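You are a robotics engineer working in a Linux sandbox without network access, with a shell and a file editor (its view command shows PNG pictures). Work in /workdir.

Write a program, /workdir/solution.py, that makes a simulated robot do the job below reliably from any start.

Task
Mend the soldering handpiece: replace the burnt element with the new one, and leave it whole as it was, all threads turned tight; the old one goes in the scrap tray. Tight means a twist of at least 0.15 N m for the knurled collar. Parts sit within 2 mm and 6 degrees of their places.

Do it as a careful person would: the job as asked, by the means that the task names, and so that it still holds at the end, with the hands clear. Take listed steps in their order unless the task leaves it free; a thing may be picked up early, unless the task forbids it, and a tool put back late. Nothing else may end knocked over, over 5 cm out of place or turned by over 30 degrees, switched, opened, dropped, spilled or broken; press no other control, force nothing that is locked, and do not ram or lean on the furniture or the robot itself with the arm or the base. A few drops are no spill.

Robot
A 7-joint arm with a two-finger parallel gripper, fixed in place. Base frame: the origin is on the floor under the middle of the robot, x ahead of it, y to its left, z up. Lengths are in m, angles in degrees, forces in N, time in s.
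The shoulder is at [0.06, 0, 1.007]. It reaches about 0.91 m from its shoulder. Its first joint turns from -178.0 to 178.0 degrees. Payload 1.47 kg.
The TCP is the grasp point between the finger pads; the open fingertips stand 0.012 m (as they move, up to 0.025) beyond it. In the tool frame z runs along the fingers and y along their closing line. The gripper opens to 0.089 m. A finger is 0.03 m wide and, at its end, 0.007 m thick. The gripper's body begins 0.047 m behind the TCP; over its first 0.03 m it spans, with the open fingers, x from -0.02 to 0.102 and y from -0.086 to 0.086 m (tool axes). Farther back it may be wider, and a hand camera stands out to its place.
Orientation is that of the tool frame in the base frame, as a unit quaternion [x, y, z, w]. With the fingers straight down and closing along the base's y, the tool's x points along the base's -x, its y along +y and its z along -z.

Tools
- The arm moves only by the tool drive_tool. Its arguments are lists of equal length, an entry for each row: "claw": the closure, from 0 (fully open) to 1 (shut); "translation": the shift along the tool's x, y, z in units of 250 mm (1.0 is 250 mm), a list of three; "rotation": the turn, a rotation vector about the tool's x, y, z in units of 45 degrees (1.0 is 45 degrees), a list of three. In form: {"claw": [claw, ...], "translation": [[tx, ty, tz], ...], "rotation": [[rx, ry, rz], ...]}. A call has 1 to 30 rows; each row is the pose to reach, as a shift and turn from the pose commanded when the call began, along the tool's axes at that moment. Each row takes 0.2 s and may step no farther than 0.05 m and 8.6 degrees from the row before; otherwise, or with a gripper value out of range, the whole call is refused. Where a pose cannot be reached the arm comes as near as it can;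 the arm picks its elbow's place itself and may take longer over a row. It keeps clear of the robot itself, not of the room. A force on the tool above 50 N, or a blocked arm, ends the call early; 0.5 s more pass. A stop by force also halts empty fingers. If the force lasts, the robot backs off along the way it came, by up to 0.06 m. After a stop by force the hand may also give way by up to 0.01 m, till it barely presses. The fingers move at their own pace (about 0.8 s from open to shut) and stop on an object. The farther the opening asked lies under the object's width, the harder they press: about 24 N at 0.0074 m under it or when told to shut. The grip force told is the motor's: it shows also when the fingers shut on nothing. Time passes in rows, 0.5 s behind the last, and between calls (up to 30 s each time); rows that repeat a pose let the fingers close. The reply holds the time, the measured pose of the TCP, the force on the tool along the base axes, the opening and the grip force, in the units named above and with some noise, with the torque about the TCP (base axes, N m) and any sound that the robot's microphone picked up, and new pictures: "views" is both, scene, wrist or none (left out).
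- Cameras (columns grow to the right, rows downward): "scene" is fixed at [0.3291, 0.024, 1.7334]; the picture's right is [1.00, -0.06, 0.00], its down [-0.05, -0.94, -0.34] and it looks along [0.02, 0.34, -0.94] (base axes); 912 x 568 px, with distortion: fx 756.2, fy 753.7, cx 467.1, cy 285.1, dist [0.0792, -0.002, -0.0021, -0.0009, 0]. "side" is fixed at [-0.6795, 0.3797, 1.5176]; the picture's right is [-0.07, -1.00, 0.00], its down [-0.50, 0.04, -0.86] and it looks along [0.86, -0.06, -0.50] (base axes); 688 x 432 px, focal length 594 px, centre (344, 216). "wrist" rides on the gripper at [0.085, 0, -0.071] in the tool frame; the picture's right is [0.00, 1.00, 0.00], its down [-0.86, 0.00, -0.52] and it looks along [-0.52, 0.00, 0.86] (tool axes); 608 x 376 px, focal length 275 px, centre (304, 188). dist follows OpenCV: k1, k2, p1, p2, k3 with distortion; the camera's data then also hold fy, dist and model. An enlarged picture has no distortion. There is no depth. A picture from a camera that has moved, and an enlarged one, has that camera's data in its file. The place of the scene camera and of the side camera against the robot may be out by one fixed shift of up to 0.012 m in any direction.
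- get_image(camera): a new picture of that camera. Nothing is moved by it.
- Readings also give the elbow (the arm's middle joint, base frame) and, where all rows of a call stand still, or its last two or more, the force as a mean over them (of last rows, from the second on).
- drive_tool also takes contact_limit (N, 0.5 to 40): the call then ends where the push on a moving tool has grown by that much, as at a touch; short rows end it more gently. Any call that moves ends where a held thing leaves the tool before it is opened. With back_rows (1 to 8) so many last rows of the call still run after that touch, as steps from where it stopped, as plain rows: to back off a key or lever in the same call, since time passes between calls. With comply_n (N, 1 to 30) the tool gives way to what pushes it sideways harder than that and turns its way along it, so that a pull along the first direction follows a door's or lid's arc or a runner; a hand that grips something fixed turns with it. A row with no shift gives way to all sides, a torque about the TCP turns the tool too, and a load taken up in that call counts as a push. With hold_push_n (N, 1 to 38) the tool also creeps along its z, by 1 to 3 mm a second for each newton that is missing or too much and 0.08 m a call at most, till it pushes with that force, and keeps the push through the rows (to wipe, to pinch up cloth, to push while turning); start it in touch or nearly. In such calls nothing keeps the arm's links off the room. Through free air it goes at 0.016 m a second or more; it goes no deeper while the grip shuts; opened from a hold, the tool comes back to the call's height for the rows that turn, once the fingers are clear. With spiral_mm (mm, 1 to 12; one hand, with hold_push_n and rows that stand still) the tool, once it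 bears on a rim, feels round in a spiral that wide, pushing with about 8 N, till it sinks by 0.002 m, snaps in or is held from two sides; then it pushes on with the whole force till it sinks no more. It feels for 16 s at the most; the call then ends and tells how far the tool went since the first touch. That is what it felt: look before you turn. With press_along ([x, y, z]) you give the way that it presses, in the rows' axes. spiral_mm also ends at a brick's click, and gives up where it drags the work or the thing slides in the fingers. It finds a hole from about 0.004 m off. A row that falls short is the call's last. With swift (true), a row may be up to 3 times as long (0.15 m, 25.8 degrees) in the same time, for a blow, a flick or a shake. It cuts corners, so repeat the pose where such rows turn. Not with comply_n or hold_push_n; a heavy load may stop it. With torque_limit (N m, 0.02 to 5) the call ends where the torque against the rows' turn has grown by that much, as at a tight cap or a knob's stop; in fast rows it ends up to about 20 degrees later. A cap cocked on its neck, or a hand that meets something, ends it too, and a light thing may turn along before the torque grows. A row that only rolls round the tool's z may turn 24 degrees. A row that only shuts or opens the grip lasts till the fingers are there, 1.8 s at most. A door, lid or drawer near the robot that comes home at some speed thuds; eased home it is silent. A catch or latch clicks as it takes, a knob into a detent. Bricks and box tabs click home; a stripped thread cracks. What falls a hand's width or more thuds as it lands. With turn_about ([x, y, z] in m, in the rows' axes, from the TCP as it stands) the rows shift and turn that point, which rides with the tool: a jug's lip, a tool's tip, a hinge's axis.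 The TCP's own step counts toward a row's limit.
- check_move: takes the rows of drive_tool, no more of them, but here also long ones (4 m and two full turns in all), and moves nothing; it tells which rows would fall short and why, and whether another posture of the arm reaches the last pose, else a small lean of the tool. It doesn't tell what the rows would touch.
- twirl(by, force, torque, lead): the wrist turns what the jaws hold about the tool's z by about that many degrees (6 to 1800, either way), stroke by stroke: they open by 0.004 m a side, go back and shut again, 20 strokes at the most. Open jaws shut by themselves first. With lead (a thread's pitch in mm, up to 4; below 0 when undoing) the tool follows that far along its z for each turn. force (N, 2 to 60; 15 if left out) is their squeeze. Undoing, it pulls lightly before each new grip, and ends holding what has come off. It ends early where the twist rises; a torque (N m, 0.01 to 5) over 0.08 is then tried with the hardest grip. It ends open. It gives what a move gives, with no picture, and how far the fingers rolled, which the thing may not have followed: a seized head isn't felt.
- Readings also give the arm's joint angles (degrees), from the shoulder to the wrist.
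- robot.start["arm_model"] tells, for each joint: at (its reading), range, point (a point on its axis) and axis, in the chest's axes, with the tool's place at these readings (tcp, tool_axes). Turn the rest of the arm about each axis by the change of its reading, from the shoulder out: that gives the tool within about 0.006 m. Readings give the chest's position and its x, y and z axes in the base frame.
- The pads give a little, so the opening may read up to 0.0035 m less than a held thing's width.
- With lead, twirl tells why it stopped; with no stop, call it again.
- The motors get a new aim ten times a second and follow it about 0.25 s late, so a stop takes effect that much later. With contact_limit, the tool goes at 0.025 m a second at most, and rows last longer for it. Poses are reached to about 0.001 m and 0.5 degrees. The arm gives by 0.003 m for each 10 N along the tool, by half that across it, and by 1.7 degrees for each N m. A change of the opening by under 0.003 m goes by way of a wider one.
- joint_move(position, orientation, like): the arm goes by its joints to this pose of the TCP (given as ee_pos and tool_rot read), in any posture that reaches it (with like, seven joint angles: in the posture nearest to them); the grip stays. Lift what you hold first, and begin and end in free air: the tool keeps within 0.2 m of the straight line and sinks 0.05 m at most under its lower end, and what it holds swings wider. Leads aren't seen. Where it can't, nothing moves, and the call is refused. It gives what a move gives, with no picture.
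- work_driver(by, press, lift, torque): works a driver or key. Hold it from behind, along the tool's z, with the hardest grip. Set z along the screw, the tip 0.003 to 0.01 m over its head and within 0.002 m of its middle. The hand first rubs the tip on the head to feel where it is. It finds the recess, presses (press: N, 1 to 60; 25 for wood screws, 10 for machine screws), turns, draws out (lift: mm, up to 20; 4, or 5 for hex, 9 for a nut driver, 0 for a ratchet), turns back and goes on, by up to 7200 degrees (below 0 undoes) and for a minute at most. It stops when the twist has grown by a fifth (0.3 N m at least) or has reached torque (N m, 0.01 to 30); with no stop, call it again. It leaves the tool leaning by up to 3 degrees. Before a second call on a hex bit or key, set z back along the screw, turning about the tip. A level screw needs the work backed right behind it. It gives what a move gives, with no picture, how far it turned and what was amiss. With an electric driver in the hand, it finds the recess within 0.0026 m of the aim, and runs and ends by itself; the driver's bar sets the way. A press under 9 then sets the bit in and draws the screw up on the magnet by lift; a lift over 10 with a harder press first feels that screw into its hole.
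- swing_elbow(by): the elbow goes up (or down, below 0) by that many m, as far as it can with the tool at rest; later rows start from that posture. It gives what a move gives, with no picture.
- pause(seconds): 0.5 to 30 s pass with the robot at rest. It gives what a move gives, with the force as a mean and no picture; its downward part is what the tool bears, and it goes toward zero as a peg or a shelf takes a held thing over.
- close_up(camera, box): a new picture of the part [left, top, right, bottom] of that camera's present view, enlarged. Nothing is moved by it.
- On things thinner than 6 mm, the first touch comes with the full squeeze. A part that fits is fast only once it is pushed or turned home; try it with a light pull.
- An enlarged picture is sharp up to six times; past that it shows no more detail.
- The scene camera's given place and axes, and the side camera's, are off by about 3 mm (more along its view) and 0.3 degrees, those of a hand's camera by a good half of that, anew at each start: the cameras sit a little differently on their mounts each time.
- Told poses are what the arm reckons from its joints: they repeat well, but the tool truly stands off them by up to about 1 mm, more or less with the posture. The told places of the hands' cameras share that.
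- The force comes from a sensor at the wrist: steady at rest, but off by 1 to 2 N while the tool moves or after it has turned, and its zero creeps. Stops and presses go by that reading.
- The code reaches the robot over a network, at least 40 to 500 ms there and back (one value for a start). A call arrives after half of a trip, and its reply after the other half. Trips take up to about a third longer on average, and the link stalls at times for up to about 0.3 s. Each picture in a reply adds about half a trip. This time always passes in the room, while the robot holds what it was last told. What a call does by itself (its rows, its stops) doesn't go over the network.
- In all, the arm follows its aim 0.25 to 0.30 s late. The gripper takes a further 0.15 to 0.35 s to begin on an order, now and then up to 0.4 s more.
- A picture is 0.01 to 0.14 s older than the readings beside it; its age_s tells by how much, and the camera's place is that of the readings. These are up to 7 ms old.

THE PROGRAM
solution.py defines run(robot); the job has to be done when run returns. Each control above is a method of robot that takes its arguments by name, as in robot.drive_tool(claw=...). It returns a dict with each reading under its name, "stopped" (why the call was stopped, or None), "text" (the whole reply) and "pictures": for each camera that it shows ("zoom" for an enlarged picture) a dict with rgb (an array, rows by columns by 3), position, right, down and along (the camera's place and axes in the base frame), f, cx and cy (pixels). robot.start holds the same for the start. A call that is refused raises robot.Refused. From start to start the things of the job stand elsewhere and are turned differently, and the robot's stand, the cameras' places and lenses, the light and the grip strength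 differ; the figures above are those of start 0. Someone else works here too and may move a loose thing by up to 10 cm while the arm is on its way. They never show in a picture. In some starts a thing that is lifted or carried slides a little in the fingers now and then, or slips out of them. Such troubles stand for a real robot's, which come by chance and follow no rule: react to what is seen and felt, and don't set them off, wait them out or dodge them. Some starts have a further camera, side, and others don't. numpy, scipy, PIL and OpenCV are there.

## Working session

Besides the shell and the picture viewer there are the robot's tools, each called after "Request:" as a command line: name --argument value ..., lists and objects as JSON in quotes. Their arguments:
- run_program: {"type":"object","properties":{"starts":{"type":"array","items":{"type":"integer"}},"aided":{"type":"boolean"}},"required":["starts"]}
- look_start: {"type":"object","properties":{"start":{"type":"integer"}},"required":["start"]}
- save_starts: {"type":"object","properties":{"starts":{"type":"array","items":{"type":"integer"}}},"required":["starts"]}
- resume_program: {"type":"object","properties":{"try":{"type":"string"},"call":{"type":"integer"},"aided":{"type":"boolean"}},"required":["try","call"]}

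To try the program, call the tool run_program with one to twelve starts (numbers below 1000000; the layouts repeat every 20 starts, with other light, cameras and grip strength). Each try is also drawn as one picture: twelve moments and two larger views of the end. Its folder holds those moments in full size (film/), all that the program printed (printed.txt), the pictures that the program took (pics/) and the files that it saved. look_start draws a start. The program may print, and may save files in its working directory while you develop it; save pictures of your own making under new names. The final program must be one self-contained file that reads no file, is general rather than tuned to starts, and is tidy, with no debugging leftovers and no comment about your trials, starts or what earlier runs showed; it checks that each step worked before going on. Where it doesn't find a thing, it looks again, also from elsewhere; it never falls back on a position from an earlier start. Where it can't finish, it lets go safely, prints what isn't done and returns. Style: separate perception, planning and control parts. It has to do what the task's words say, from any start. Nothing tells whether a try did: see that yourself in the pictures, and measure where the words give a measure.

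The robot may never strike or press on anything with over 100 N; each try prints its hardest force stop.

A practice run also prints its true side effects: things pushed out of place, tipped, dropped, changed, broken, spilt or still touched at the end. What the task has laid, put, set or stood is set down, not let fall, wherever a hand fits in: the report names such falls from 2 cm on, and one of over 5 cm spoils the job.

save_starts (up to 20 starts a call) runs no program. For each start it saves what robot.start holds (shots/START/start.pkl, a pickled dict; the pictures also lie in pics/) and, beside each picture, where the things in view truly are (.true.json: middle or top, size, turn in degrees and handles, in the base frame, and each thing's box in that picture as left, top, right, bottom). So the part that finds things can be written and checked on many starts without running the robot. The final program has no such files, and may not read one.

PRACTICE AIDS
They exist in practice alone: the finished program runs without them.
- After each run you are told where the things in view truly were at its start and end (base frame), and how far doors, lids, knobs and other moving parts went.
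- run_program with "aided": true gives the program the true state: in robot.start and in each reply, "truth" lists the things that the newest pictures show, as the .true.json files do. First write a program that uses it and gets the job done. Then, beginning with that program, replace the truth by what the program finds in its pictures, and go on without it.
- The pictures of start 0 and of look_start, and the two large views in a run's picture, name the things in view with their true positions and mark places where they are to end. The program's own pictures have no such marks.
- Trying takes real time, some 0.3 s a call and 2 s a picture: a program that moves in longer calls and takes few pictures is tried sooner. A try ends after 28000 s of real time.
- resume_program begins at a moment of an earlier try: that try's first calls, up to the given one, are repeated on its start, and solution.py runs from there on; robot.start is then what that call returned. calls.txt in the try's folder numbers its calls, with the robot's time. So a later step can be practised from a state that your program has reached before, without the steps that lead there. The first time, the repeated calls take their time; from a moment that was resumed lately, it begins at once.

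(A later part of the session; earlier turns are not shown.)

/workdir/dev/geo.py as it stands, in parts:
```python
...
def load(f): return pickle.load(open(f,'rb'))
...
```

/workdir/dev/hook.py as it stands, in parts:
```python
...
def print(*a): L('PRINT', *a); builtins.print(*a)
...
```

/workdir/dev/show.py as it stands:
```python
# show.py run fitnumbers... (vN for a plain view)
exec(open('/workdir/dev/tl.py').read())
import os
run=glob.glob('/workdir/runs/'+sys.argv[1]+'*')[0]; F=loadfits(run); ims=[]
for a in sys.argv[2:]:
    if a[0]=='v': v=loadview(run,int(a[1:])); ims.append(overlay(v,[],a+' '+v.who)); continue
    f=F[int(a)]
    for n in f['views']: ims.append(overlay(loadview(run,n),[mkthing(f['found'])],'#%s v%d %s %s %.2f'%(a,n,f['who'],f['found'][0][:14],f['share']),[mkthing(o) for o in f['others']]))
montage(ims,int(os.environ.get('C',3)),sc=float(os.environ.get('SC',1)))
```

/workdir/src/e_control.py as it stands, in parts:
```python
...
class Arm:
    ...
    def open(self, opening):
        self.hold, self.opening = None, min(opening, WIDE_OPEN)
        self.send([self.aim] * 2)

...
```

Request:
run_program --starts '[25,28,31,32]' --aided true

```text
start 25: the program ran to its end; ended at 1128 s after 524 calls; force stops 0; side effects: none; picture: runs/019_start25/film.png
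truly, at the start (base frame, m): copper soldering bit middle [0.357, 0.513, 0.91], turned -45.0 degrees; steel barrel middle [0.357, 0.513, 0.885], turned -45.0 degrees; new element middle [0.164, 0.474, 0.787], turned -48.0 degrees; knurled collar middle [0.357, 0.513, 0.853], turned -45.0 degrees; scrap top [0.484, 0.441, 0.744], turned -60.0 degrees; remote control middle [0.537, 0.191, 0.748], turned -41.0 degrees
truly, at the end (base frame, m): copper soldering bit middle [0.357, 0.513, 0.91], turned 23.0 degrees; steel barrel middle [0.357, 0.513, 0.885], turned -60.0 degrees; new element middle [0.357, 0.513, 0.875], turned -66.0 degrees; knurled collar middle [0.357, 0.513, 0.853], turned -9.0 degrees; burnt element middle [0.481, 0.453, 0.748], turned -151.0 degrees; scrap top [0.482, 0.45, 0.744], turned -57.0 degrees; scrap tray middle [0.482, 0.45, 0.754], turned -57.0 degrees; leaflet middle [0.568, 0.662, 0.873], turned -43.0 degrees; repaired tuner middle [0.649, 0.305, 0.749], turned -50.0 degrees; remote control middle [0.537, 0.191, 0.748], turned -41.0 degrees; white return box inner wall middle [0.662, 0.173, 0.741], turned to -0.0 degrees (shut 90.0, open 0.0); black peg rest middle [0.224, 0.528, 0.756], turned -48.0 degrees; white return box wall top middle [0.682, 0.152, 0.741], turned to -0.0 degrees (shut 90.0, open 0.0)
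truly, parts that move: white return box inner wall turns from 90 (shut) to 0 (open) degrees: -0 at the start, -0 to -0 on the way, -0 at the end; white return box wall top turns from 90 (shut) to 0 (open) degrees: -0 at the start, -0 to -0 on the way, -0 at the end; white return box front wall turns from 90 (shut) to 0 (open) degrees: -0 at the start, -0 to -0 on the way, -0 at the end; white return box left front ear turns from 90 (shut) to 0 (open) degrees: -0 at the start, -0 to -0 on the way, -0 at the end; white return box right front ear turns from 90 (shut) to 0 (open) degrees: -0 at the start, -0 to -0 on the way, -0 at the end
The handpiece is mended.

start 28: the program ran to its end; ended at 1212 s after 537 calls; force stops 0; side effects: none; picture: runs/019_start28/film.png
truly, at the start (base frame, m): copper soldering bit middle [0.357, 0.442, 0.91], turned -45.0 degrees; steel barrel middle [0.357, 0.442, 0.885], turned -45.0 degrees; new element middle [0.152, 0.444, 0.787], turned -56.0 degrees; knurled collar middle [0.357, 0.442, 0.853], turned -45.0 degrees; scrap top [0.424, 0.289, 0.744], turned -60.0 degrees; scrap tray middle [0.424, 0.289, 0.754], turned -60.0 degrees; remote control middle [0.537, 0.12, 0.748], turned -41.0 degrees; repaired tuner middle [0.649, 0.234, 0.749], turned -50.0 degrees
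truly, at the end (base frame, m): copper soldering bit middle [0.357, 0.442, 0.91], turned -44.0 degrees; steel barrel middle [0.357, 0.442, 0.885], turned -44.0 degrees; new element middle [0.357, 0.442, 0.875], turned -25.0 degrees; knurled collar middle [0.357, 0.442, 0.853], turned -54.0 degrees; burnt element middle [0.424, 0.291, 0.748], turned 117.0 degrees; scrap top [0.424, 0.289, 0.744], turned -60.0 degrees; scrap tray middle [0.424, 0.289, 0.754], turned -60.0 degrees; remote control middle [0.537, 0.12, 0.748], turned -41.0 degrees; leaflet middle [0.546, 0.561, 0.873], turned -45.0 degrees; repaired tuner middle [0.649, 0.234, 0.749], turned -50.0 degrees; white return box inner wall middle [0.662, 0.102, 0.741], turned to -0.0 degrees (shut 90.0, open 0.0); black peg rest middle [0.214, 0.492, 0.756], turned -54.0 degrees; white return box wall top middle [0.682, 0.081, 0.741], turned to -0.0 degrees (shut 90.0, open 0.0)
truly, parts that move: white return box inner wall turns from 90 (shut) to 0 (open) degrees: -0 at the start, -0 to -0 on the way, -0 at the end; white return box wall top turns from 90 (shut) to 0 (open) degrees: -0 at the start, -0 to -0 on the way, -0 at the end; white return box front wall turns from 90 (shut) to 0 (open) degrees: -0 at the start, -0 to -0 on the way, -0 at the end; white return box left front ear turns from 90 (shut) to 0 (open) degrees: -0 at the start, -0 to -0 on the way, -0 at the end; white return box right front ear turns from 90 (shut) to 0 (open) degrees: -0 at the start, -0 to -0 on the way, -0 at the end
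The handpiece is mended.

start 31: the program ran to its end; ended at 2008 s after 850 calls; force stops 0; side effects: none; picture: runs/019_start31/film.png
truly, at the start (base frame, m): copper soldering bit middle [0.428, 0.442, 0.91], turned -45.0 degrees; steel barrel middle [0.428, 0.442, 0.885], turned -45.0 degrees; new element middle [0.24, 0.404, 0.787], turned -42.0 degrees; knurled collar middle [0.428, 0.442, 0.853], turned -45.0 degrees; scrap top [0.43, 0.275, 0.744], turned -81.0 degrees
truly, at the end (base frame, m): copper soldering bit middle [0.428, 0.442, 0.91], turned 36.0 degrees; steel barrel middle [0.428, 0.442, 0.885], turned -22.0 degrees; new element middle [0.428, 0.442, 0.875], turned -63.0 degrees; knurled collar middle [0.428, 0.442, 0.853], turned -25.0 degrees; burnt element middle [0.432, 0.268, 0.748], turned -77.0 degrees; scrap top [0.43, 0.275, 0.744], turned -81.0 degrees; scrap tray middle [0.43, 0.275, 0.754], turned -81.0 degrees; remote control middle [0.608, 0.12, 0.748], turned -41.0 degrees; black peg rest middle [0.293, 0.463, 0.756], turned -42.0 degrees; repaired tuner middle [0.72, 0.234, 0.749], turned -50.0 degrees; leaflet middle [0.579, 0.599, 0.873], turned -46.0 degrees; white return box inner wall middle [0.732, 0.102, 0.741], turned to -0.0 degrees (shut 90.0, open 0.0)
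truly, parts that move: white return box inner wall turns from 90 (shut) to 0 (open) degrees: -0 at the start, -0 to -0 on the way, -0 at the end; white return box wall top turns from 90 (shut) to 0 (open) degrees: -0 at the start, -0 to -0 on the way, -0 at the end; white return box front wall turns from 90 (shut) to 0 (open) degrees: -0 at the start, -0 to -0 on the way, -0 at the end; white return box left front ear turns from 90 (shut) to 0 (open) degrees: -0 at the start, -0 to -0 on the way, -0 at the end; white return box right front ear turns from 90 (shut) to 0 (open) degrees: -0 at the start, -0 to -0 on the way, -0 at the end
Trouble: the barrel has left the fingers.
Trouble: the barrel does not get to its place.
Trouble: the barrel does not get to its place.
Trouble: the barrel has left the fingers.
Trouble: the arm fell short of its aim.
The handpiece is mended.

start 32: the program ran to its end; ended at 1042 s after 454 calls; force stops 0; side effects: none; picture: runs/019_start32/film.png
truly, at the start (base frame, m): copper soldering bit middle [0.428, 0.513, 0.91], turned -45.0 degrees; steel barrel middle [0.428, 0.513, 0.885], turned -45.0 degrees; new element middle [0.299, 0.495, 0.787], turned -14.0 degrees; knurled collar middle [0.428, 0.513, 0.853], turned -45.0 degrees; scrap top [0.526, 0.436, 0.744], turned -67.0 degrees
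truly, at the end (base frame, m): copper soldering bit middle [0.428, 0.512, 0.91], turned -38.0 degrees; steel barrel middle [0.428, 0.512, 0.885], turned -46.0 degrees; new element middle [0.428, 0.513, 0.875], turned -24.0 degrees; knurled collar middle [0.428, 0.513, 0.853], turned -17.0 degrees; burnt element middle [0.525, 0.436, 0.748], turned -170.0 degrees; scrap top [0.526, 0.436, 0.744], turned -67.0 degrees; scrap tray middle [0.526, 0.436, 0.754], turned -67.0 degrees; leaflet middle [0.638, 0.627, 0.873], turned -43.0 degrees; repaired tuner middle [0.72, 0.305, 0.749], turned -50.0 degrees; remote control middle [0.608, 0.191, 0.748], turned -41.0 degrees; black peg rest middle [0.319, 0.572, 0.756], turned -14.0 degrees; white return box inner wall middle [0.732, 0.173, 0.741], turned to -0.0 degrees (shut 90.0, open 0.0); white return box wall top middle [0.753, 0.152, 0.741], turned to -0.0 degrees (shut 90.0, open 0.0)
truly, parts that move: white return box inner wall turns from 90 (shut) to 0 (open) degrees: -0 at the start, -0 to -0 on the way, -0 at the end; white return box wall top turns from 90 (shut) to 0 (open) degrees: -0 at the start, -0 to -0 on the way, -0 at the end; white return box front wall turns from 90 (shut) to 0 (open) degrees: -0 at the start, -0 to -0 on the way, -0 at the end; white return box right front ear turns from 90 (shut) to 0 (open) degrees: -0 at the start, -0 to -0 on the way, -0 at the end; white return box left front ear turns from 90 (shut) to 0 (open) degrees: -0 at the start, -0 to -0 on the way, -0 at the end
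The handpiece is mended.
```

```bash
cd /workdir; python3 dev/dig.py 019
```

```text
019_start25 s28 s82 m92 m92 m81 m93 m83 m92 m92 m81 m93 m83 J f98 d97 
  @38 collar peg: 
  !! @39 FAKE MOVE rest [-32.26 -94.65   0.  ] RESURVEY@41 J H97 H85 G72 f100 d83 
  @171 barrel peg: P90 B63 B91 H91 H87 G86 f92 d95 
  @209 soldering bit peg: P97 H77 H86 G87 f95 d97 
  @233 burnt element scrap: P88 <pop> H80 
  !! @245 FAKE MOVE rest [-27.22 -45.47   0.  ] f75 d82 
  @255 new element seat: 
  !! @256 FAKE MOVE rest [-99.49 -10.09   0.  ] RESURVEY@258 P95 H91 H88 S72 <snap> f95 d91 PUSH_HOME@291 
  @291 new element seat: P92 
  @304 soldering bit seat: P98 H88 
  !! @315 FAKE MOVE tray [-5.27 -8.5   0.  ] H86 S73 f96 d95 
  @327 barrel seat: RESURVEY@330 P95 H92 H88 S74 SPIRAL@359 f90 d89 
  @365 collar seat: P86 H83 H83 S83 f71 d68 SCREW_COLLAR@390 J t-0.03 t.00 t.01 t-0.00 t.02 t-0.03 t.00 t-0.00 t.01 t-0.04 t-0.03 t-0.01 t.24 t.22 t.24 t.19 t.21 t.21 t.13 t.09 t-0.05 t.03 t.19 t.19 t.31 t.24 t.39 t.35 t-0.01 f92 d72 RESURVEY@508 f91 d93 
  @522 burnt element scrap: 
  !! @522 The handpiece is mended. FREE_HAND@522 1128s cpu112
019_start28 s80 m91 m94 m84 m90 m84 m92 m94 m83 m91 m84 J f96 d97 
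  @34 collar peg: J H96 H95 G87 f89 d89 
  @135 barrel peg: J P94 B72 B91 H92 
  !! @162 FAKE MOVE tray [-96.05 -27.82   0.  ] RESURVEY@164 H88 G86 SPIRAL@184 f96 d97 RESURVEY@193 J P72 H92 H91 G91 f93 d97 
  @228 soldering bit peg: P98 H91 
  !! @239 FAKE MOVE rest [52.57  6.77  0.  ] RESURVEY@241 H90 G90 SPIRAL@261 f96 d98 
  @267 burnt element scrap: P83 <pop> H95 f88 d89 
  @289 new element seat: P93 H94 
  !! @300 FAKE MOVE rest [-2.27 -9.74  0.  ] RESURVEY@302 H93 S85 <snap> f97 d96 PUSH_HOME@324 
  @324 new element seat: P98 
  @337 soldering bit seat: 
  !! @338 FAKE MOVE rest [-69.86   4.41   0.  ] RESURVEY@340 J P95 H91 H92 S80 f97 d96 
  @374 barrel seat: P96 H89 H91 S75 f85 d91 
  @398 collar seat: P90 H83 H85 S84 SPIRAL@418 f80 d78 SCREW_COLLAR@424 J t-0.00 t-0.00 t.02 t.02 t-0.00 t-0.02 t-0.03 t-0.02 t-0.01 t-0.00 t.03 t.02 t.05 t.05 t.16 t.22 t.30 t.33 t.32 t.01 f90 d77 RESURVEY@521 f89 d91 
  @535 burnt element scrap: 
  !! @535 The handpiece is mended. FREE_HAND@535 1212s cpu141
019_start31 s78 m87 m83 m79 m92 m79 m87 m83 m80 m93 m79 J f96 d95 
  @34 collar peg: H94 H93 G80 f85 d85 
  @153 barrel peg: 
  !! @154 FAKE MOVE rest [-9.62 -2.72  0.  ] J P93 B50 B95 H90 
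  !! @180 FAKE MOVE rest [-52.97  -1.81   0.  ] RESURVEY@182 <thud> 
  !! @193 Trouble: the barrel has left the fingers. FREE_HAND@193 RESURVEY@195 J f67 d39 f64 d25 f32 d37 f34 f16 f13 SEARCH_BENCH@220 f83 f46 f72 f81 d91 
  @230 barrel peg: SPARE P86 SPARE H86 
  !! @240 FAKE MOVE rest [-2.46 -9.69  0.  ] f79 d87 SPARE P85 SPARE H84 f77 d85 SPARE P80 SPARE H86 f76 d86 SPARE 
  !! @288 FAKE MOVE rest [27.81 11.26  0.  ] P80 SPARE H83 f76 d85 SPARE P81 SPARE H84 f77 d89 
  !! @325 Trouble: the barrel does not get to its place. FREE_HAND@325 RESURVEY@327 J f77 d90 
  @343 barrel peg: SPARE P81 SPARE H78 f79 d87 SPARE P80 SPARE H81 f77 d85 SPARE P80 SPARE H79 f79 d83 SPARE P81 SPARE H80 f77 d85 SPARE P82 SPARE H77 f82 d85 
  !! @438 Trouble: the barrel does not get to its place. FREE_HAND@438 RESURVEY@440 f75 d88 
  @454 barrel peg: SPARE P78 SPARE H85 
  !! @465 Trouble: the barrel has left the fingers. FREE_HAND@465 RESURVEY@467 J f75 d29 f65 d33 f34 d35 f31 f17 f11 SEARCH_BENCH@492 f85 f56 f43 f85 d90 
  @502 barrel peg: SPARE P82 SPARE H85 f83 d86 P85 H81 SHORT@532 SHORT@533 SHORT@534 
  !! @534 Trouble: the arm fell short of its aim. FREE_HAND@534 SPARE H74 SHORT@543 RESURVEY@543 J f84 d90 
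  @559 barrel peg: P95 H92 H91 G79 f92 d97 
  @586 soldering bit peg: P97 H83 H84 G89 f95 d94 
  @610 burnt element scrap: P80 <pop> H92 f87 d87 
  @631 new element seat: P86 H88 H86 S68 <snap> f90 d94 PUSH_HOME@655 
  @655 new element seat: P94 
  @668 soldering bit seat: P94 H90 H88 S69 f96 d94 
  @691 barrel seat: P92 H86 H91 S69 f86 d89 
  @715 collar seat: P79 H79 H86 S90 f77 d70 SCREW_COLLAR@739 t-0.01 t-0.04 t-0.02 t.00 t-0.02 t.02 t.01 t.06 t.00 t-0.04 t-0.06 t.02 t.16 t.10 t.09 t.23 t.26 t.39 t.43 t-0.00 f89 d64 RESURVEY@834 f89 d89 
  @848 burnt element scrap: 
  !! @848 The handpiece is mended. FREE_HAND@848 2008s cpu239
019_start32 s26 s73 m91 m84 m81 m89 m76 m91 m84 m80 m89 m79 f96 d96 
  @36 collar peg: J H91 H85 G71 f87 J d84 
  @118 barrel peg: P94 B51 B96 H87 H86 G84 f94 d95 
  @156 soldering bit peg: 
  !! @157 FAKE MOVE rest [-8.2  -5.73  0.  ] RESURVEY@159 J P97 H79 H90 G95 f93 d99 
  @194 burnt element scrap: P84 <pop> H91 f88 d89 
  @215 new element seat: P85 H89 H91 S79 <snap> f95 d92 PUSH_HOME@238 
  @238 new element seat: P91 
  @251 soldering bit seat: P94 H82 
  !! @262 FAKE MOVE rest [-60.54 -79.6    0.  ] RESURVEY@264 H91 S77 f98 d91 
  @286 barrel seat: 
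  !! @287 FAKE MOVE rest [-60.42 -35.34   0.  ] RESURVEY@289 J P93 H87 
  !! @311 FAKE MOVE rest [-25.24 -16.21   0.  ] RESURVEY@313 H93 S68 f92 d86 
  @336 collar seat: P97 H86 H94 S73 SPIRAL@357 f91 d68 SCREW_COLLAR@364 t.00 t.27 t.25 t.19 t.15 t.14 t.17 t.05 t.07 t.08 t.14 t.27 t.29 t.36 t.33 t-0.03 f87 d56 RESURVEY@438 f91 d75 
  @452 burnt element scrap: 
  !! @452 The handpiece is mended. FREE_HAND@452 1042s cpu123
```

```bash
cd /workdir && cat dev/lg.sh; W=210 bash dev/lg.sh 019_start31 228 270; ls runs/019_start31/scene*
```

```text
#!/bin/bash
# lg.sh RUN from to
awk -F'[][ ]' -v a=$2 -v b=$3 '($2>=a && $2<=b)' /workdir/runs/$1*/log.txt | sed "${Q:-s/ q \[[^]]*\]//}; s/the force on the tool changed by as much as was asked.*/touch/; s/; the commanded.*//; s/  */ /g" | cut -c1-${W:-200}
[228 527s] FIT#126 free_fit<examine barrel [50] share 0.81 at [491.77 389.43 749.09] moved [-0.59 -0.21 0.62] 2.0deg tilt 92.2 TRUTH err [ 0.18 -0.42 0.8 ] tilt 92 0.3s
[229 534s] travel<examine 26 tip [534.4 396.4 831.4] F [-0.2, 0.4, 0.1] Mz 0.01 w 0.0888 
[230 534s] FIT#127 depth_fit<examine barrel [51] share 0.91 at [491.75 389.64 747.62] moved [ 0.19 0.12 -0.82] 1.2deg tilt 91.1 TRUTH err [ 0.37 -0.3 -0.01] tilt 92 0.3s
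[230 534s] >> bring barrel peg
[230 534s] >> take barrel spare 
[231 538s] open<take 2 tip [534.4 396.4 831.4] F [0.1, 0.0, 0.3] Mz 0.01 w 0.0288 
[232 545s] travel<approach 23 tip [518.3 438.3 858.2] F [0.0, 0.4, 0.2] Mz -0.01 w 0.0288 
[234 546s] feel<approach 1 tip [518.2 438.4 858.2] F [-0.1, 0.0, -0.2] Mz 0.0 w 0.0288 
[235 546s] FIT#128 sight_part<reach_for barrel [53] share 0.82 at [491.67 389.21 747.62] moved [-0.08 -0.42 0. ] 0.0deg tilt 91.1 TRUTH err [ 0.29 -0.72 -0.01] tilt 92 0.2s
[235 546s] FIT#129 sight_part<reach_for barrel [53] share 0.86 at [491.87 389.17 748.25] moved [-0.16 -0.34 0. ] 1.2deg tilt 92.2 TRUTH err [ 0.21 -0.64 -0.01] tilt 92 0.2s
[236 548s] go<reach_down 3 tip [518.2 438.3 858.2] F [-0.2, -0.1, -0.3] Mz 0.0 w 0.0288 
[237 555s] feel<reach_down 29 tip [518.3 439. 744. ] F [-0.1, -0.2, -0.1] Mz 0.0 w 0.0288 
[238 556s] open<grip 2 tip [518.4 439.1 744.3] F [-0.4, 0.1, 0.0] Mz -0.02 w 0.0132 
[238 556s] >> lift barrel
[239 558s] lift<bring 5 tip [518.5 438.7 756.2] F [0.2, 0.1, -0.6] Mz 0.01 w 0.0132 
[239 558s] >> place barrel spare
[240 558s] FIT#130 sight_hold<place barrel [54] share 0.86 at [491.94 388.89 760.61] moved [ 0.21 -0.1 0.8 ] 0.0deg tilt 91.1 TRUTH err [ 5.72 11.4 0.74] tilt 92 0.2s
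[240 558s] FIT#131 sight_hold<place barrel [54] share 0.84 at [491.94 388.9 760.82] moved [ 0.2 -0.09 0.56] 0.6deg tilt 91.7 TRUTH err [ 5.71 11.4 0.5 ] tilt 92 0.2s
[240 558s] FIT#132 sight_hold<place barrel [54] share 0.84 at [491.93 388.89 760.82] moved [ 0.19 -0.11 0.54] 0.6deg tilt 91.7 TRUTH err [ 5.7 11.39 0.48] tilt 92 0.2s
[240 558s] PRINT FAKE MOVE rest [-2.46 -9.69 0. ]
[241 562s] travel<approach 13 tip [552.2 395.3 849.4] F [0.6, 0.0, 0.1] Mz 0.02 w 0.0132 
[243 568s] feel<approach 21 tip [553.8 395.4 766.1] F [0.0, 0.0, -0.6] Mz -0.01 w 0.0132 
[244 571s] feel<lower 11 tip [554.2 395.1 745.2] F [0.3, 0.1, 0.8] Mz 0.01 w 0.0132 stopped in row 11: touch
[245 573s] open<release 2 tip [554.2 395.1 745.2] F [0.0, 0.2, 0.3] Mz 0.0 w 0.0284 
[246 575s] go<rise 10 tip [553.8 394.8 860.9] F [-0.2, -0.3, 0.0] Mz 0.0 w 0.0284 
[246 575s] >> locate barrel
[247 575s] FIT#133 free_fit<examine barrel [56] share 0.79 at [544.63 339.12 748.2 ] moved [ 0.04 -0.32 -1.78] 2.3deg tilt 92.4 TRUTH err [ 0.36 -0.42 -0.21] tilt 92 0.3s
[248 582s] travel<examine 25 tip [554.9 367.5 838.6] F [-0.1, 0.4, 0.6] Mz 0.0 w 0.0284 
[249 582s] FIT#134 depth_fit<examine barrel [57] share 0.87 at [544.73 339.51 748.04] moved [0.25 0.39 0.67] 1.5deg tilt 91.0 TRUTH err [ 0.61 -0.02 0.46] tilt 92 0.2s
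[249 582s] >> take barrel spare 
[250 585s] open<take 2 tip [554.8 367.5 838.8] F [-0.2, 0.7, 0.3] Mz 0.01 w 0.0284 
[251 592s] travel<approach 25 tip [551. 374.7 855.1] F [-0.4, 0.1, -0.2] Mz 0.0 w 0.0284 
[253 593s] feel<approach 1 tip [551. 374.6 855.1] F [0.1, 0.0, 0.2] Mz 0.0 w 0.0284 
[254 593s] FIT#135 sight_part<reach_for barrel [59] share 0.85 at [544.47 339.62 748.04] moved [-0.26 0.11 0. ] 0.0deg tilt 91.0 TRUTH err [0.35 0.08 0.46] tilt 92 0.3s
[254 593s] FIT#136 sight_part<reach_for barrel [59] share 0.83 at [544.65 339.61 748.51] moved [-0.26 0.12 -0. ] 0.9deg tilt 91.8 TRUTH err [0.36 0.09 0.46] tilt 92 0.2s
[255 595s] go<reach_down 3 tip [550.3 375.4 855.3] F [0.3, 0.2, 0.3] Mz 0.0 w 0.0284 
[256 602s] feel<reach_down 29 tip [551.3 375.1 741.7] F [-0.4, -0.2, -0.6] Mz 0.01 w 0.0284 
[257 604s] open<grip 2 tip [551.6 375. 741.9] F [-0.3, -0.3, -0.1] Mz 0.01 w 0.0132 
[257 604s] >> lift barrel
[258 605s] lift<bring 5 tip [551.4 374.8 754.8] F [-0.1, 0.6, -0.5] Mz -0.01 w 0.0132 
[258 605s] >> place barrel spare
[259 605s] FIT#137 sight_hold<place barrel [60] share 0.83 at [544.92 339.24 760.41] moved [ 0.04 -0.02 -0.73] 0.0deg tilt 91.0 TRUTH err [ 2.21 12.48 -0.4 ] tilt 92 0.2s
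[259 605s] FIT#138 sight_hold<place barrel [60] share 0.83 at [545.06 339.69 761.15] moved [ 0.18 0.43 -0.21] 0.3deg tilt 91.3 TRUTH err [ 2.35 12.93 0.12] tilt 92 0.2s
[259 605s] FIT#139 sight_hold<place barrel [60] share 0.84 at [545.06 339.72 761.17] moved [ 0.19 0.45 -0.18] 0.3deg tilt 91.3 TRUTH err [ 2.36 12.95 0.15] tilt 92 0.2s
[260 610s] travel<approach 11 tip [549.4 375.3 844.6] F [-0.1, 0.2, -0.3] Mz 0.0 w 0.0132 
[262 615s] feel<approach 21 tip [549.1 375. 764.5] F [0.7, 0.0, -0.6] Mz 0.0 w 0.0132 
[263 618s] feel<lower 11 tip [549.2 375.1 743.2] F [-0.2, -0.2, -0.3] Mz 0.0 w 0.0132 
[264 619s] open<release 2 tip [549.2 375.2 743.4] F [-0.8, 0.3, -0.1] Mz 0.0 w 0.0284 
[265 622s] go<rise 10 tip [549.1 374.6 860.3] F [-0.3, -0.1, -0.5] Mz -0.01 w 0.0284 
[265 622s] >> locate barrel
[266 622s] FIT#140 free_fit<examine barrel [62] share 0.77 at [549.61 338.22 747.8 ] moved [ 0.31 -0.67 -2.11] 3.2deg tilt 93.1 TRUTH err [ 0.56 -0.83 -0.96] tilt 92 0.2s
[267 629s] travel<examine 26 tip [554.5 366.9 837.7] F [-0.9, -0.2, 0.1] Mz -0.02 w 0.0284 
[268 629s] FIT#141 depth_fit<examine barrel [63] share 0.85 at [549.71 338.85 748.08] moved [0.17 0.67 1.27] 1.7deg tilt 91.3 TRUTH err [ 0.72 -0.16 0.31] tilt 92 0.3s
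[268 629s] >> take barrel spare 
[269 633s] open<take 2 tip [554.5 367. 837.9] F [-0.6, -0.4, -0.1] Mz -0.02 w 0.0284 
[270 640s] travel<approach 26 tip [549.3 374.7 856.1] F [-0.8, -0.3, 0.2] Mz 0.0 w 0.0284 
runs/019_start31/scene153.pkl
runs/019_start31/scene230.pkl
runs/019_start31/scene249.pkl
runs/019_start31/scene268.pkl
runs/019_start31/scene287.pkl
runs/019_start31/scene306.pkl
runs/019_start31/scene34.pkl
runs/019_start31/scene343.pkl
runs/019_start31/scene362.pkl
runs/019_start31/scene381.pkl
runs/019_start31/scene400.pkl
runs/019_start31/scene419.pkl
runs/019_start31/scene454.pkl
runs/019_start31/scene502.pkl
runs/019_start31/scene521.pkl
runs/019_start31/scene559.pkl
runs/019_start31/scene586.pkl
runs/019_start31/scene610.pkl
runs/019_start31/scene631.pkl
runs/019_start31/scene655.pkl
runs/019_start31/scene668.pkl
runs/019_start31/scene691.pkl
runs/019_start31/scene715.pkl
runs/019_start31/scene848.pkl
```

```bash
cd /workdir && W=200 bash dev/lg.sh 019_start28 172 212 | grep -v 'find_tray\|find_plate'; python3 - <<'E'
exec(open('/workdir/dev/tl.py').read())
run='/workdir/runs/019_start25'; last=None
for f in sorted(glob.glob(run+'/v*.pkl')):
    P=pickle.load(open(f,'rb')); t=P['truth'].get('scrap')
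    if t and (t['top'],t['yaw'])!=last: last=(t['top'],t['yaw']); print(f[-8:],P['who'],last)
E
```

```text
[173 392s] travel<overviews 12 tip [483.2 324.5 996.8] F [-0.3, 0.0, -0.8] Mz -0.02 w 0.0133 
[175 410s] travel<approach 30 tip [240.6 506.3 879.5] F [0.0, 0.2, -0.3] Mz 0.0 w 0.0133 
[177 413s] feel<approach 13 tip [240.3 506.7 828.3] F [-0.1, 0.2, -0.4] Mz 0.0 w 0.0133 
[178 413s] FIT#69 sight_hold<lower barrel [36] share 0.88 at [240.87 505.16 792.57] moved [ 0.61 0.1 -0. ] 0.0deg tilt 0.1 TRUTH err [-0.11 0.12 13.57] tilt 0 0.3s
[178 413s] FIT#70 sight_hold<lower barrel [36] share 0.87 at [240.9 505.55 793.26] moved [0.64 0.55 0.69] 0.1deg tilt 0.0 TRUTH err [-0.08 0.57 14.26] tilt 0 0.3s
[178 413s] FIT#71 sight_hold<lower barrel [36] share 0.88 at [240.9 505.54 793.25] moved [0.64 0.55 0.69] 0.1deg tilt 0.0 TRUTH err [-0.08 0.57 14.25] tilt 0 0.2s
[180 413s] FIT#72 sight_peg<lower rest [37, 38] share 0.86 at [219.12 489.39 740.07] moved [0.72 0.23 0. ] 0.1deg tilt 0.0 0.5s
[181 416s] go<insert 3 tip [241.1 506.5 814.1] F [0.0, 0.0, -0.1] Mz 0.0 w 0.0133 
[182 418s] feel<insert 16 tip [241. 506. 805.7] F [0.0, 0.3, -0.4] Mz 0.0 w 0.0133 stopped in row 7: touch
[183 419s] feel<insert 11 tip [241.1 506.2 805.4] F [-0.1, 0.0, -0.4] Mz 0.0 w 0.0133 stopped in row 2: touch
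[184 439s] feel_for_hole<insert 10 tip [235.4 509.5 787.7] F [-2.1, -1.9, 3.8] Mz 0.0 w 0.0133 
[185 440s] feel<insert 2 tip [235.4 509.6 787.7] F [-1.6, -1.4, 2.1] Mz -0.01 w 0.0133 stopped in row 2: touch
[186 442s] open<release 2 tip [236.5 511.1 787.5] F [0.1, 0.0, 0.4] Mz 0.0 w 0.0283 
[187 444s] go<rise 7 tip [236.7 511.2 859.8] F [-0.1, 0.0, -0.2] Mz 0.0 w 0.0283 
[187 444s] >> locate barrel
[188 444s] FIT#73 free_fit<examine barrel [39] share 0.96 at [235.5 509.04 754.04] moved [-0.42 1.26 2.07] 0.5deg tilt 0.4 TRUTH err [-0.43 1.23 2.04] tilt 0 0.3s
[189 448s] travel<examine 18 tip [198.3 523.9 874.3] F [0.5, -0.5, 1.0] Mz 0.02 w 0.0283 
[190 448s] FIT#74 depth_fit<examine barrel [40] share 0.97 at [235.5 508.38 751.11] moved [-0. -0.95 -2.94] 0.5deg tilt 0.2 TRUTH err [-0.44 0.29 -0.89] tilt 0 0.3s
[190 448s] >> take barrel peg 
[191 450s] open<take 2 tip [198.2 523.8 874.3] F [0.3, -0.4, 0.8] Mz 0.01 w 0.0283 
[192 456s] travel<approach 23 tip [235.3 508.8 859.9] F [0.3, -0.2, -0.2] Mz 0.01 w 0.0283 
[193 456s] >> resurvey
[194 459s] travel<overviews 11 tip [324.9 394.3 995.9] F [-0.2, -0.1, -0.3] Mz 0.0 w 0.0283 
[196 462s] travel<overviews 11 tip [200. 514.7 996.4] F [0.0, -0.1, -0.2] Mz 0.0 w 0.0283 
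[198 465s] travel<overviews 9 tip [186.3 367.3 996.9] F [0.2, 0.3, -0.3] Mz -0.01 w 0.0283 
[200 468s] travel<overviews 11 tip [351.9 255.2 997. ] F [-0.1, 0.1, 0.0] Mz -0.01 w 0.0283 
[202 471s] travel<overviews 9 tip [482.9 324.4 996.3] F [0.1, -0.1, -0.2] Mz 0.01 w 0.0283 
[204 485s] go<regroup 8 tip [ 482.3 324.2 1076.8] F [0.0, 0.0, -0.2] Mz 0.0 w 0.0283 
[205 487s] jump<jump 0 tip [ 482.6 324.3 1076.6] F [0.2, 0.1, 0.0] Mz 0.01 w 0.0283 
[206 491s] travel<approach 18 tip [228.9 511.7 860.1] F [0.2, 0.2, 0.0] Mz 0.0 w 0.0283 
[208 492s] feel<approach 1 tip [228.9 511.6 860. ] F [-0.1, -0.1, -0.2] Mz 0.0 w 0.0283 
[209 492s] FIT#90 sight_part<reach_for barrel [48] share 0.59 at [234.69 506.76 751.11] moved [ 5.85 -4.91 0. ] 0.0deg tilt 0.2 TRUTH err [-1.24 -1.33 -0.89] tilt 0 0.3s
[209 492s] FIT#91 sight_part<reach_for barrel [48] share 0.72 at [233.38 504.61 751.18] moved [ 5.67 -5.16 0. ] 3.9deg tilt 3.8 TRUTH err [-1.42 -1.57 -0.89] tilt 0 0.4s
[210 494s] go<reach_down 3 tip [234.7 507.3 860.1] F [-0.2, 0.1, 0.0] Mz 0.0 w 0.0283 
[211 499s] feel<reach_down 19 tip [235.1 507.4 787.3] F [0.0, -0.2, 0.1] Mz 0.0 w 0.0283 
[212 500s] open<grip 2 tip [235. 507. 786.8] F [-0.1, 0.0, 0.4] Mz 0.0 w 0.0143 
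[212 500s] >> lift barrel
v001.pkl wide<__init__ ([0.484, 0.441, 0.744], -60.0)
v056.pkl zoom<examine ([0.482, 0.45, 0.744], -57.0)
```

```bash
cd /workdir && W=220 bash dev/lg.sh 019_start25 240 256 | grep -v 'find_tray\|find_plate'; grep 'find_tray' runs/019_start25/log.txt | head -5 | cut -c1-200; C=2 python3 dev/show.py 019_start25 v54 v55 v56 v57
```

```text
[240 525s] go<reach_down 3 tip [357. 513.3 931. ] F [0.2, 0.1, -0.1] Mz -0.02 w 0.0209 
[241 528s] feel<reach_down 13 tip [356.7 513.6 881.9] F [0.0, -0.1, 0.1] Mz 0.0 w 0.0209 
[242 530s] open<grip 2 tip [356.6 513.3 882.1] F [-0.5, -1.2, 0.4] Mz 0.0 w 0.0061 
[242 530s] >> lift burnt element
[243 532s] lift<bring 7 tip [356.7 514. 902.9] F [0.4, 0.1, -0.5] Mz -0.03 w 0.0061 heard: pop
[244 533s] lift<bring 1 tip [356.7 513.9 907.1] F [-0.1, 0.1, -0.2] Mz -0.02 w 0.0061 
[244 533s] >> place burnt element scrap
[245 533s] FIT#94 sight_hold<place burnt element [54] share 0.73 at [357.15 514.41 865.91] moved [ 0.32 0.64 -0. ] 0.0deg tilt 0.1 TRUTH err [ 0.17 1.45 17.9 ] tilt 1 0.2s
[245 533s] FIT#95 sight_hold<place burnt element [54] share 0.80 at [356.89 514.43 870.08] moved [-0.9 1.21 4.16] 1.2deg tilt 1.2 TRUTH err [-1.04 2.03 22.07] tilt 1 0.1s
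[245 533s] FIT#96 sight_hold<place burnt element [54] share 0.79 at [356.78 514.52 871.28] moved [-1.15 1.39 5.35] 1.4deg tilt 1.4 TRUTH err [-1.29 2.2 23.26] tilt 1 0.1s
[245 533s] PRINT FAKE MOVE rest [-27.22 -45.47 0. ]
[246 540s] travel<approach 30 tip [484.3 441.2 889.6] F [-0.1, -0.2, 0.3] Mz -0.04 w 0.0061 
[247 542s] travel<approach 4 tip [484. 441.2 852.7] F [-0.3, 0.0, -0.1] Mz -0.04 w 0.0061 
[249 547s] feel<approach 20 tip [484.3 440.9 778.1] F [0.0, 0.1, -0.3] Mz 0.01 w 0.0057 stopped in row 20: touch
[250 548s] feel<lower 13 tip [484.2 441.2 777.5] F [0.1, 0.2, -0.2] Mz 0.01 w 0.0057 stopped in row 3: touch
[251 550s] open<release 2 tip [484.4 441.2 777.7] F [0.2, 0.1, 0.0] Mz 0.02 w 0.0201 
[252 552s] go<rise 8 tip [483.8 441. 861. ] F [-0.1, 0.0, 0.1] Mz 0.0 w 0.0201 
[252 552s] >> locate burnt element
[253 552s] FIT#97 free_fit<examine burnt element [56] share 0.75 at [467.98 475. 756.59] moved [ 1.53 2.22 -13.98] 13.0deg tilt 77.1 TRUTH err [ 4.17 -7.47 16.4 ] tilt 92 0.2s
[254 557s] travel<examine 20 tip [454.2 434.4 854.8] F [0.4, -0.1, -0.4] Mz 0.01 w 0.0201 
[255 557s] FIT#98 depth_fit<examine burnt element [57] share 0.82 at [463.76 482.98 753.25] moved [-3.57 7.5 -8.09] 7.9deg tilt 85.0 TRUTH err [0.6 0.03 8.31] tilt 92 0.2s
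[255 557s] >> bring new element seat
[255 557s] >> take new element seat 
[256 559s] open<take 2 tip [454.2 434.4 854.8] F [0.6, -0.1, 0.0] Mz 0.01 w 0.0201 
[256 559s] PRINT FAKE MOVE rest [-99.49 -10.09 0. ]
[32 67s] FIT#22 find_tray<clearest tray [12] share 0.93 at [483.37 443.44 740.71] moved [ 1.86 -1.05  0.  ] 0.1deg tilt 0.0  0.0s
[32 67s] FIT#23 find_tray<clearest tray [13] share 0.83 at [482.96 444.24 740.71] moved [ 3.85 -3.7   0.  ] 0.2deg tilt 0.0  0.1s
[32 67s] FIT#24 find_tray<clearest tray [14] share 0.91 at [482.44 443.38 740.71] moved [ 4.68 -0.56  0.  ] 0.1deg tilt 0.0  0.1s
[32 67s] FIT#25 find_tray<clearest tray [15] share 0.94 at [483.12 442.03 740.71] moved [0.81 0.72 0.  ] 0.1deg tilt 0.0  0.0s
[32 67s] FIT#26 find_tray<clearest tray [16] share 0.95 at [484.65 442.07 740.71] moved [-0.   -0.24  0.  ] 0.0deg tilt 0.0  0.1s
```

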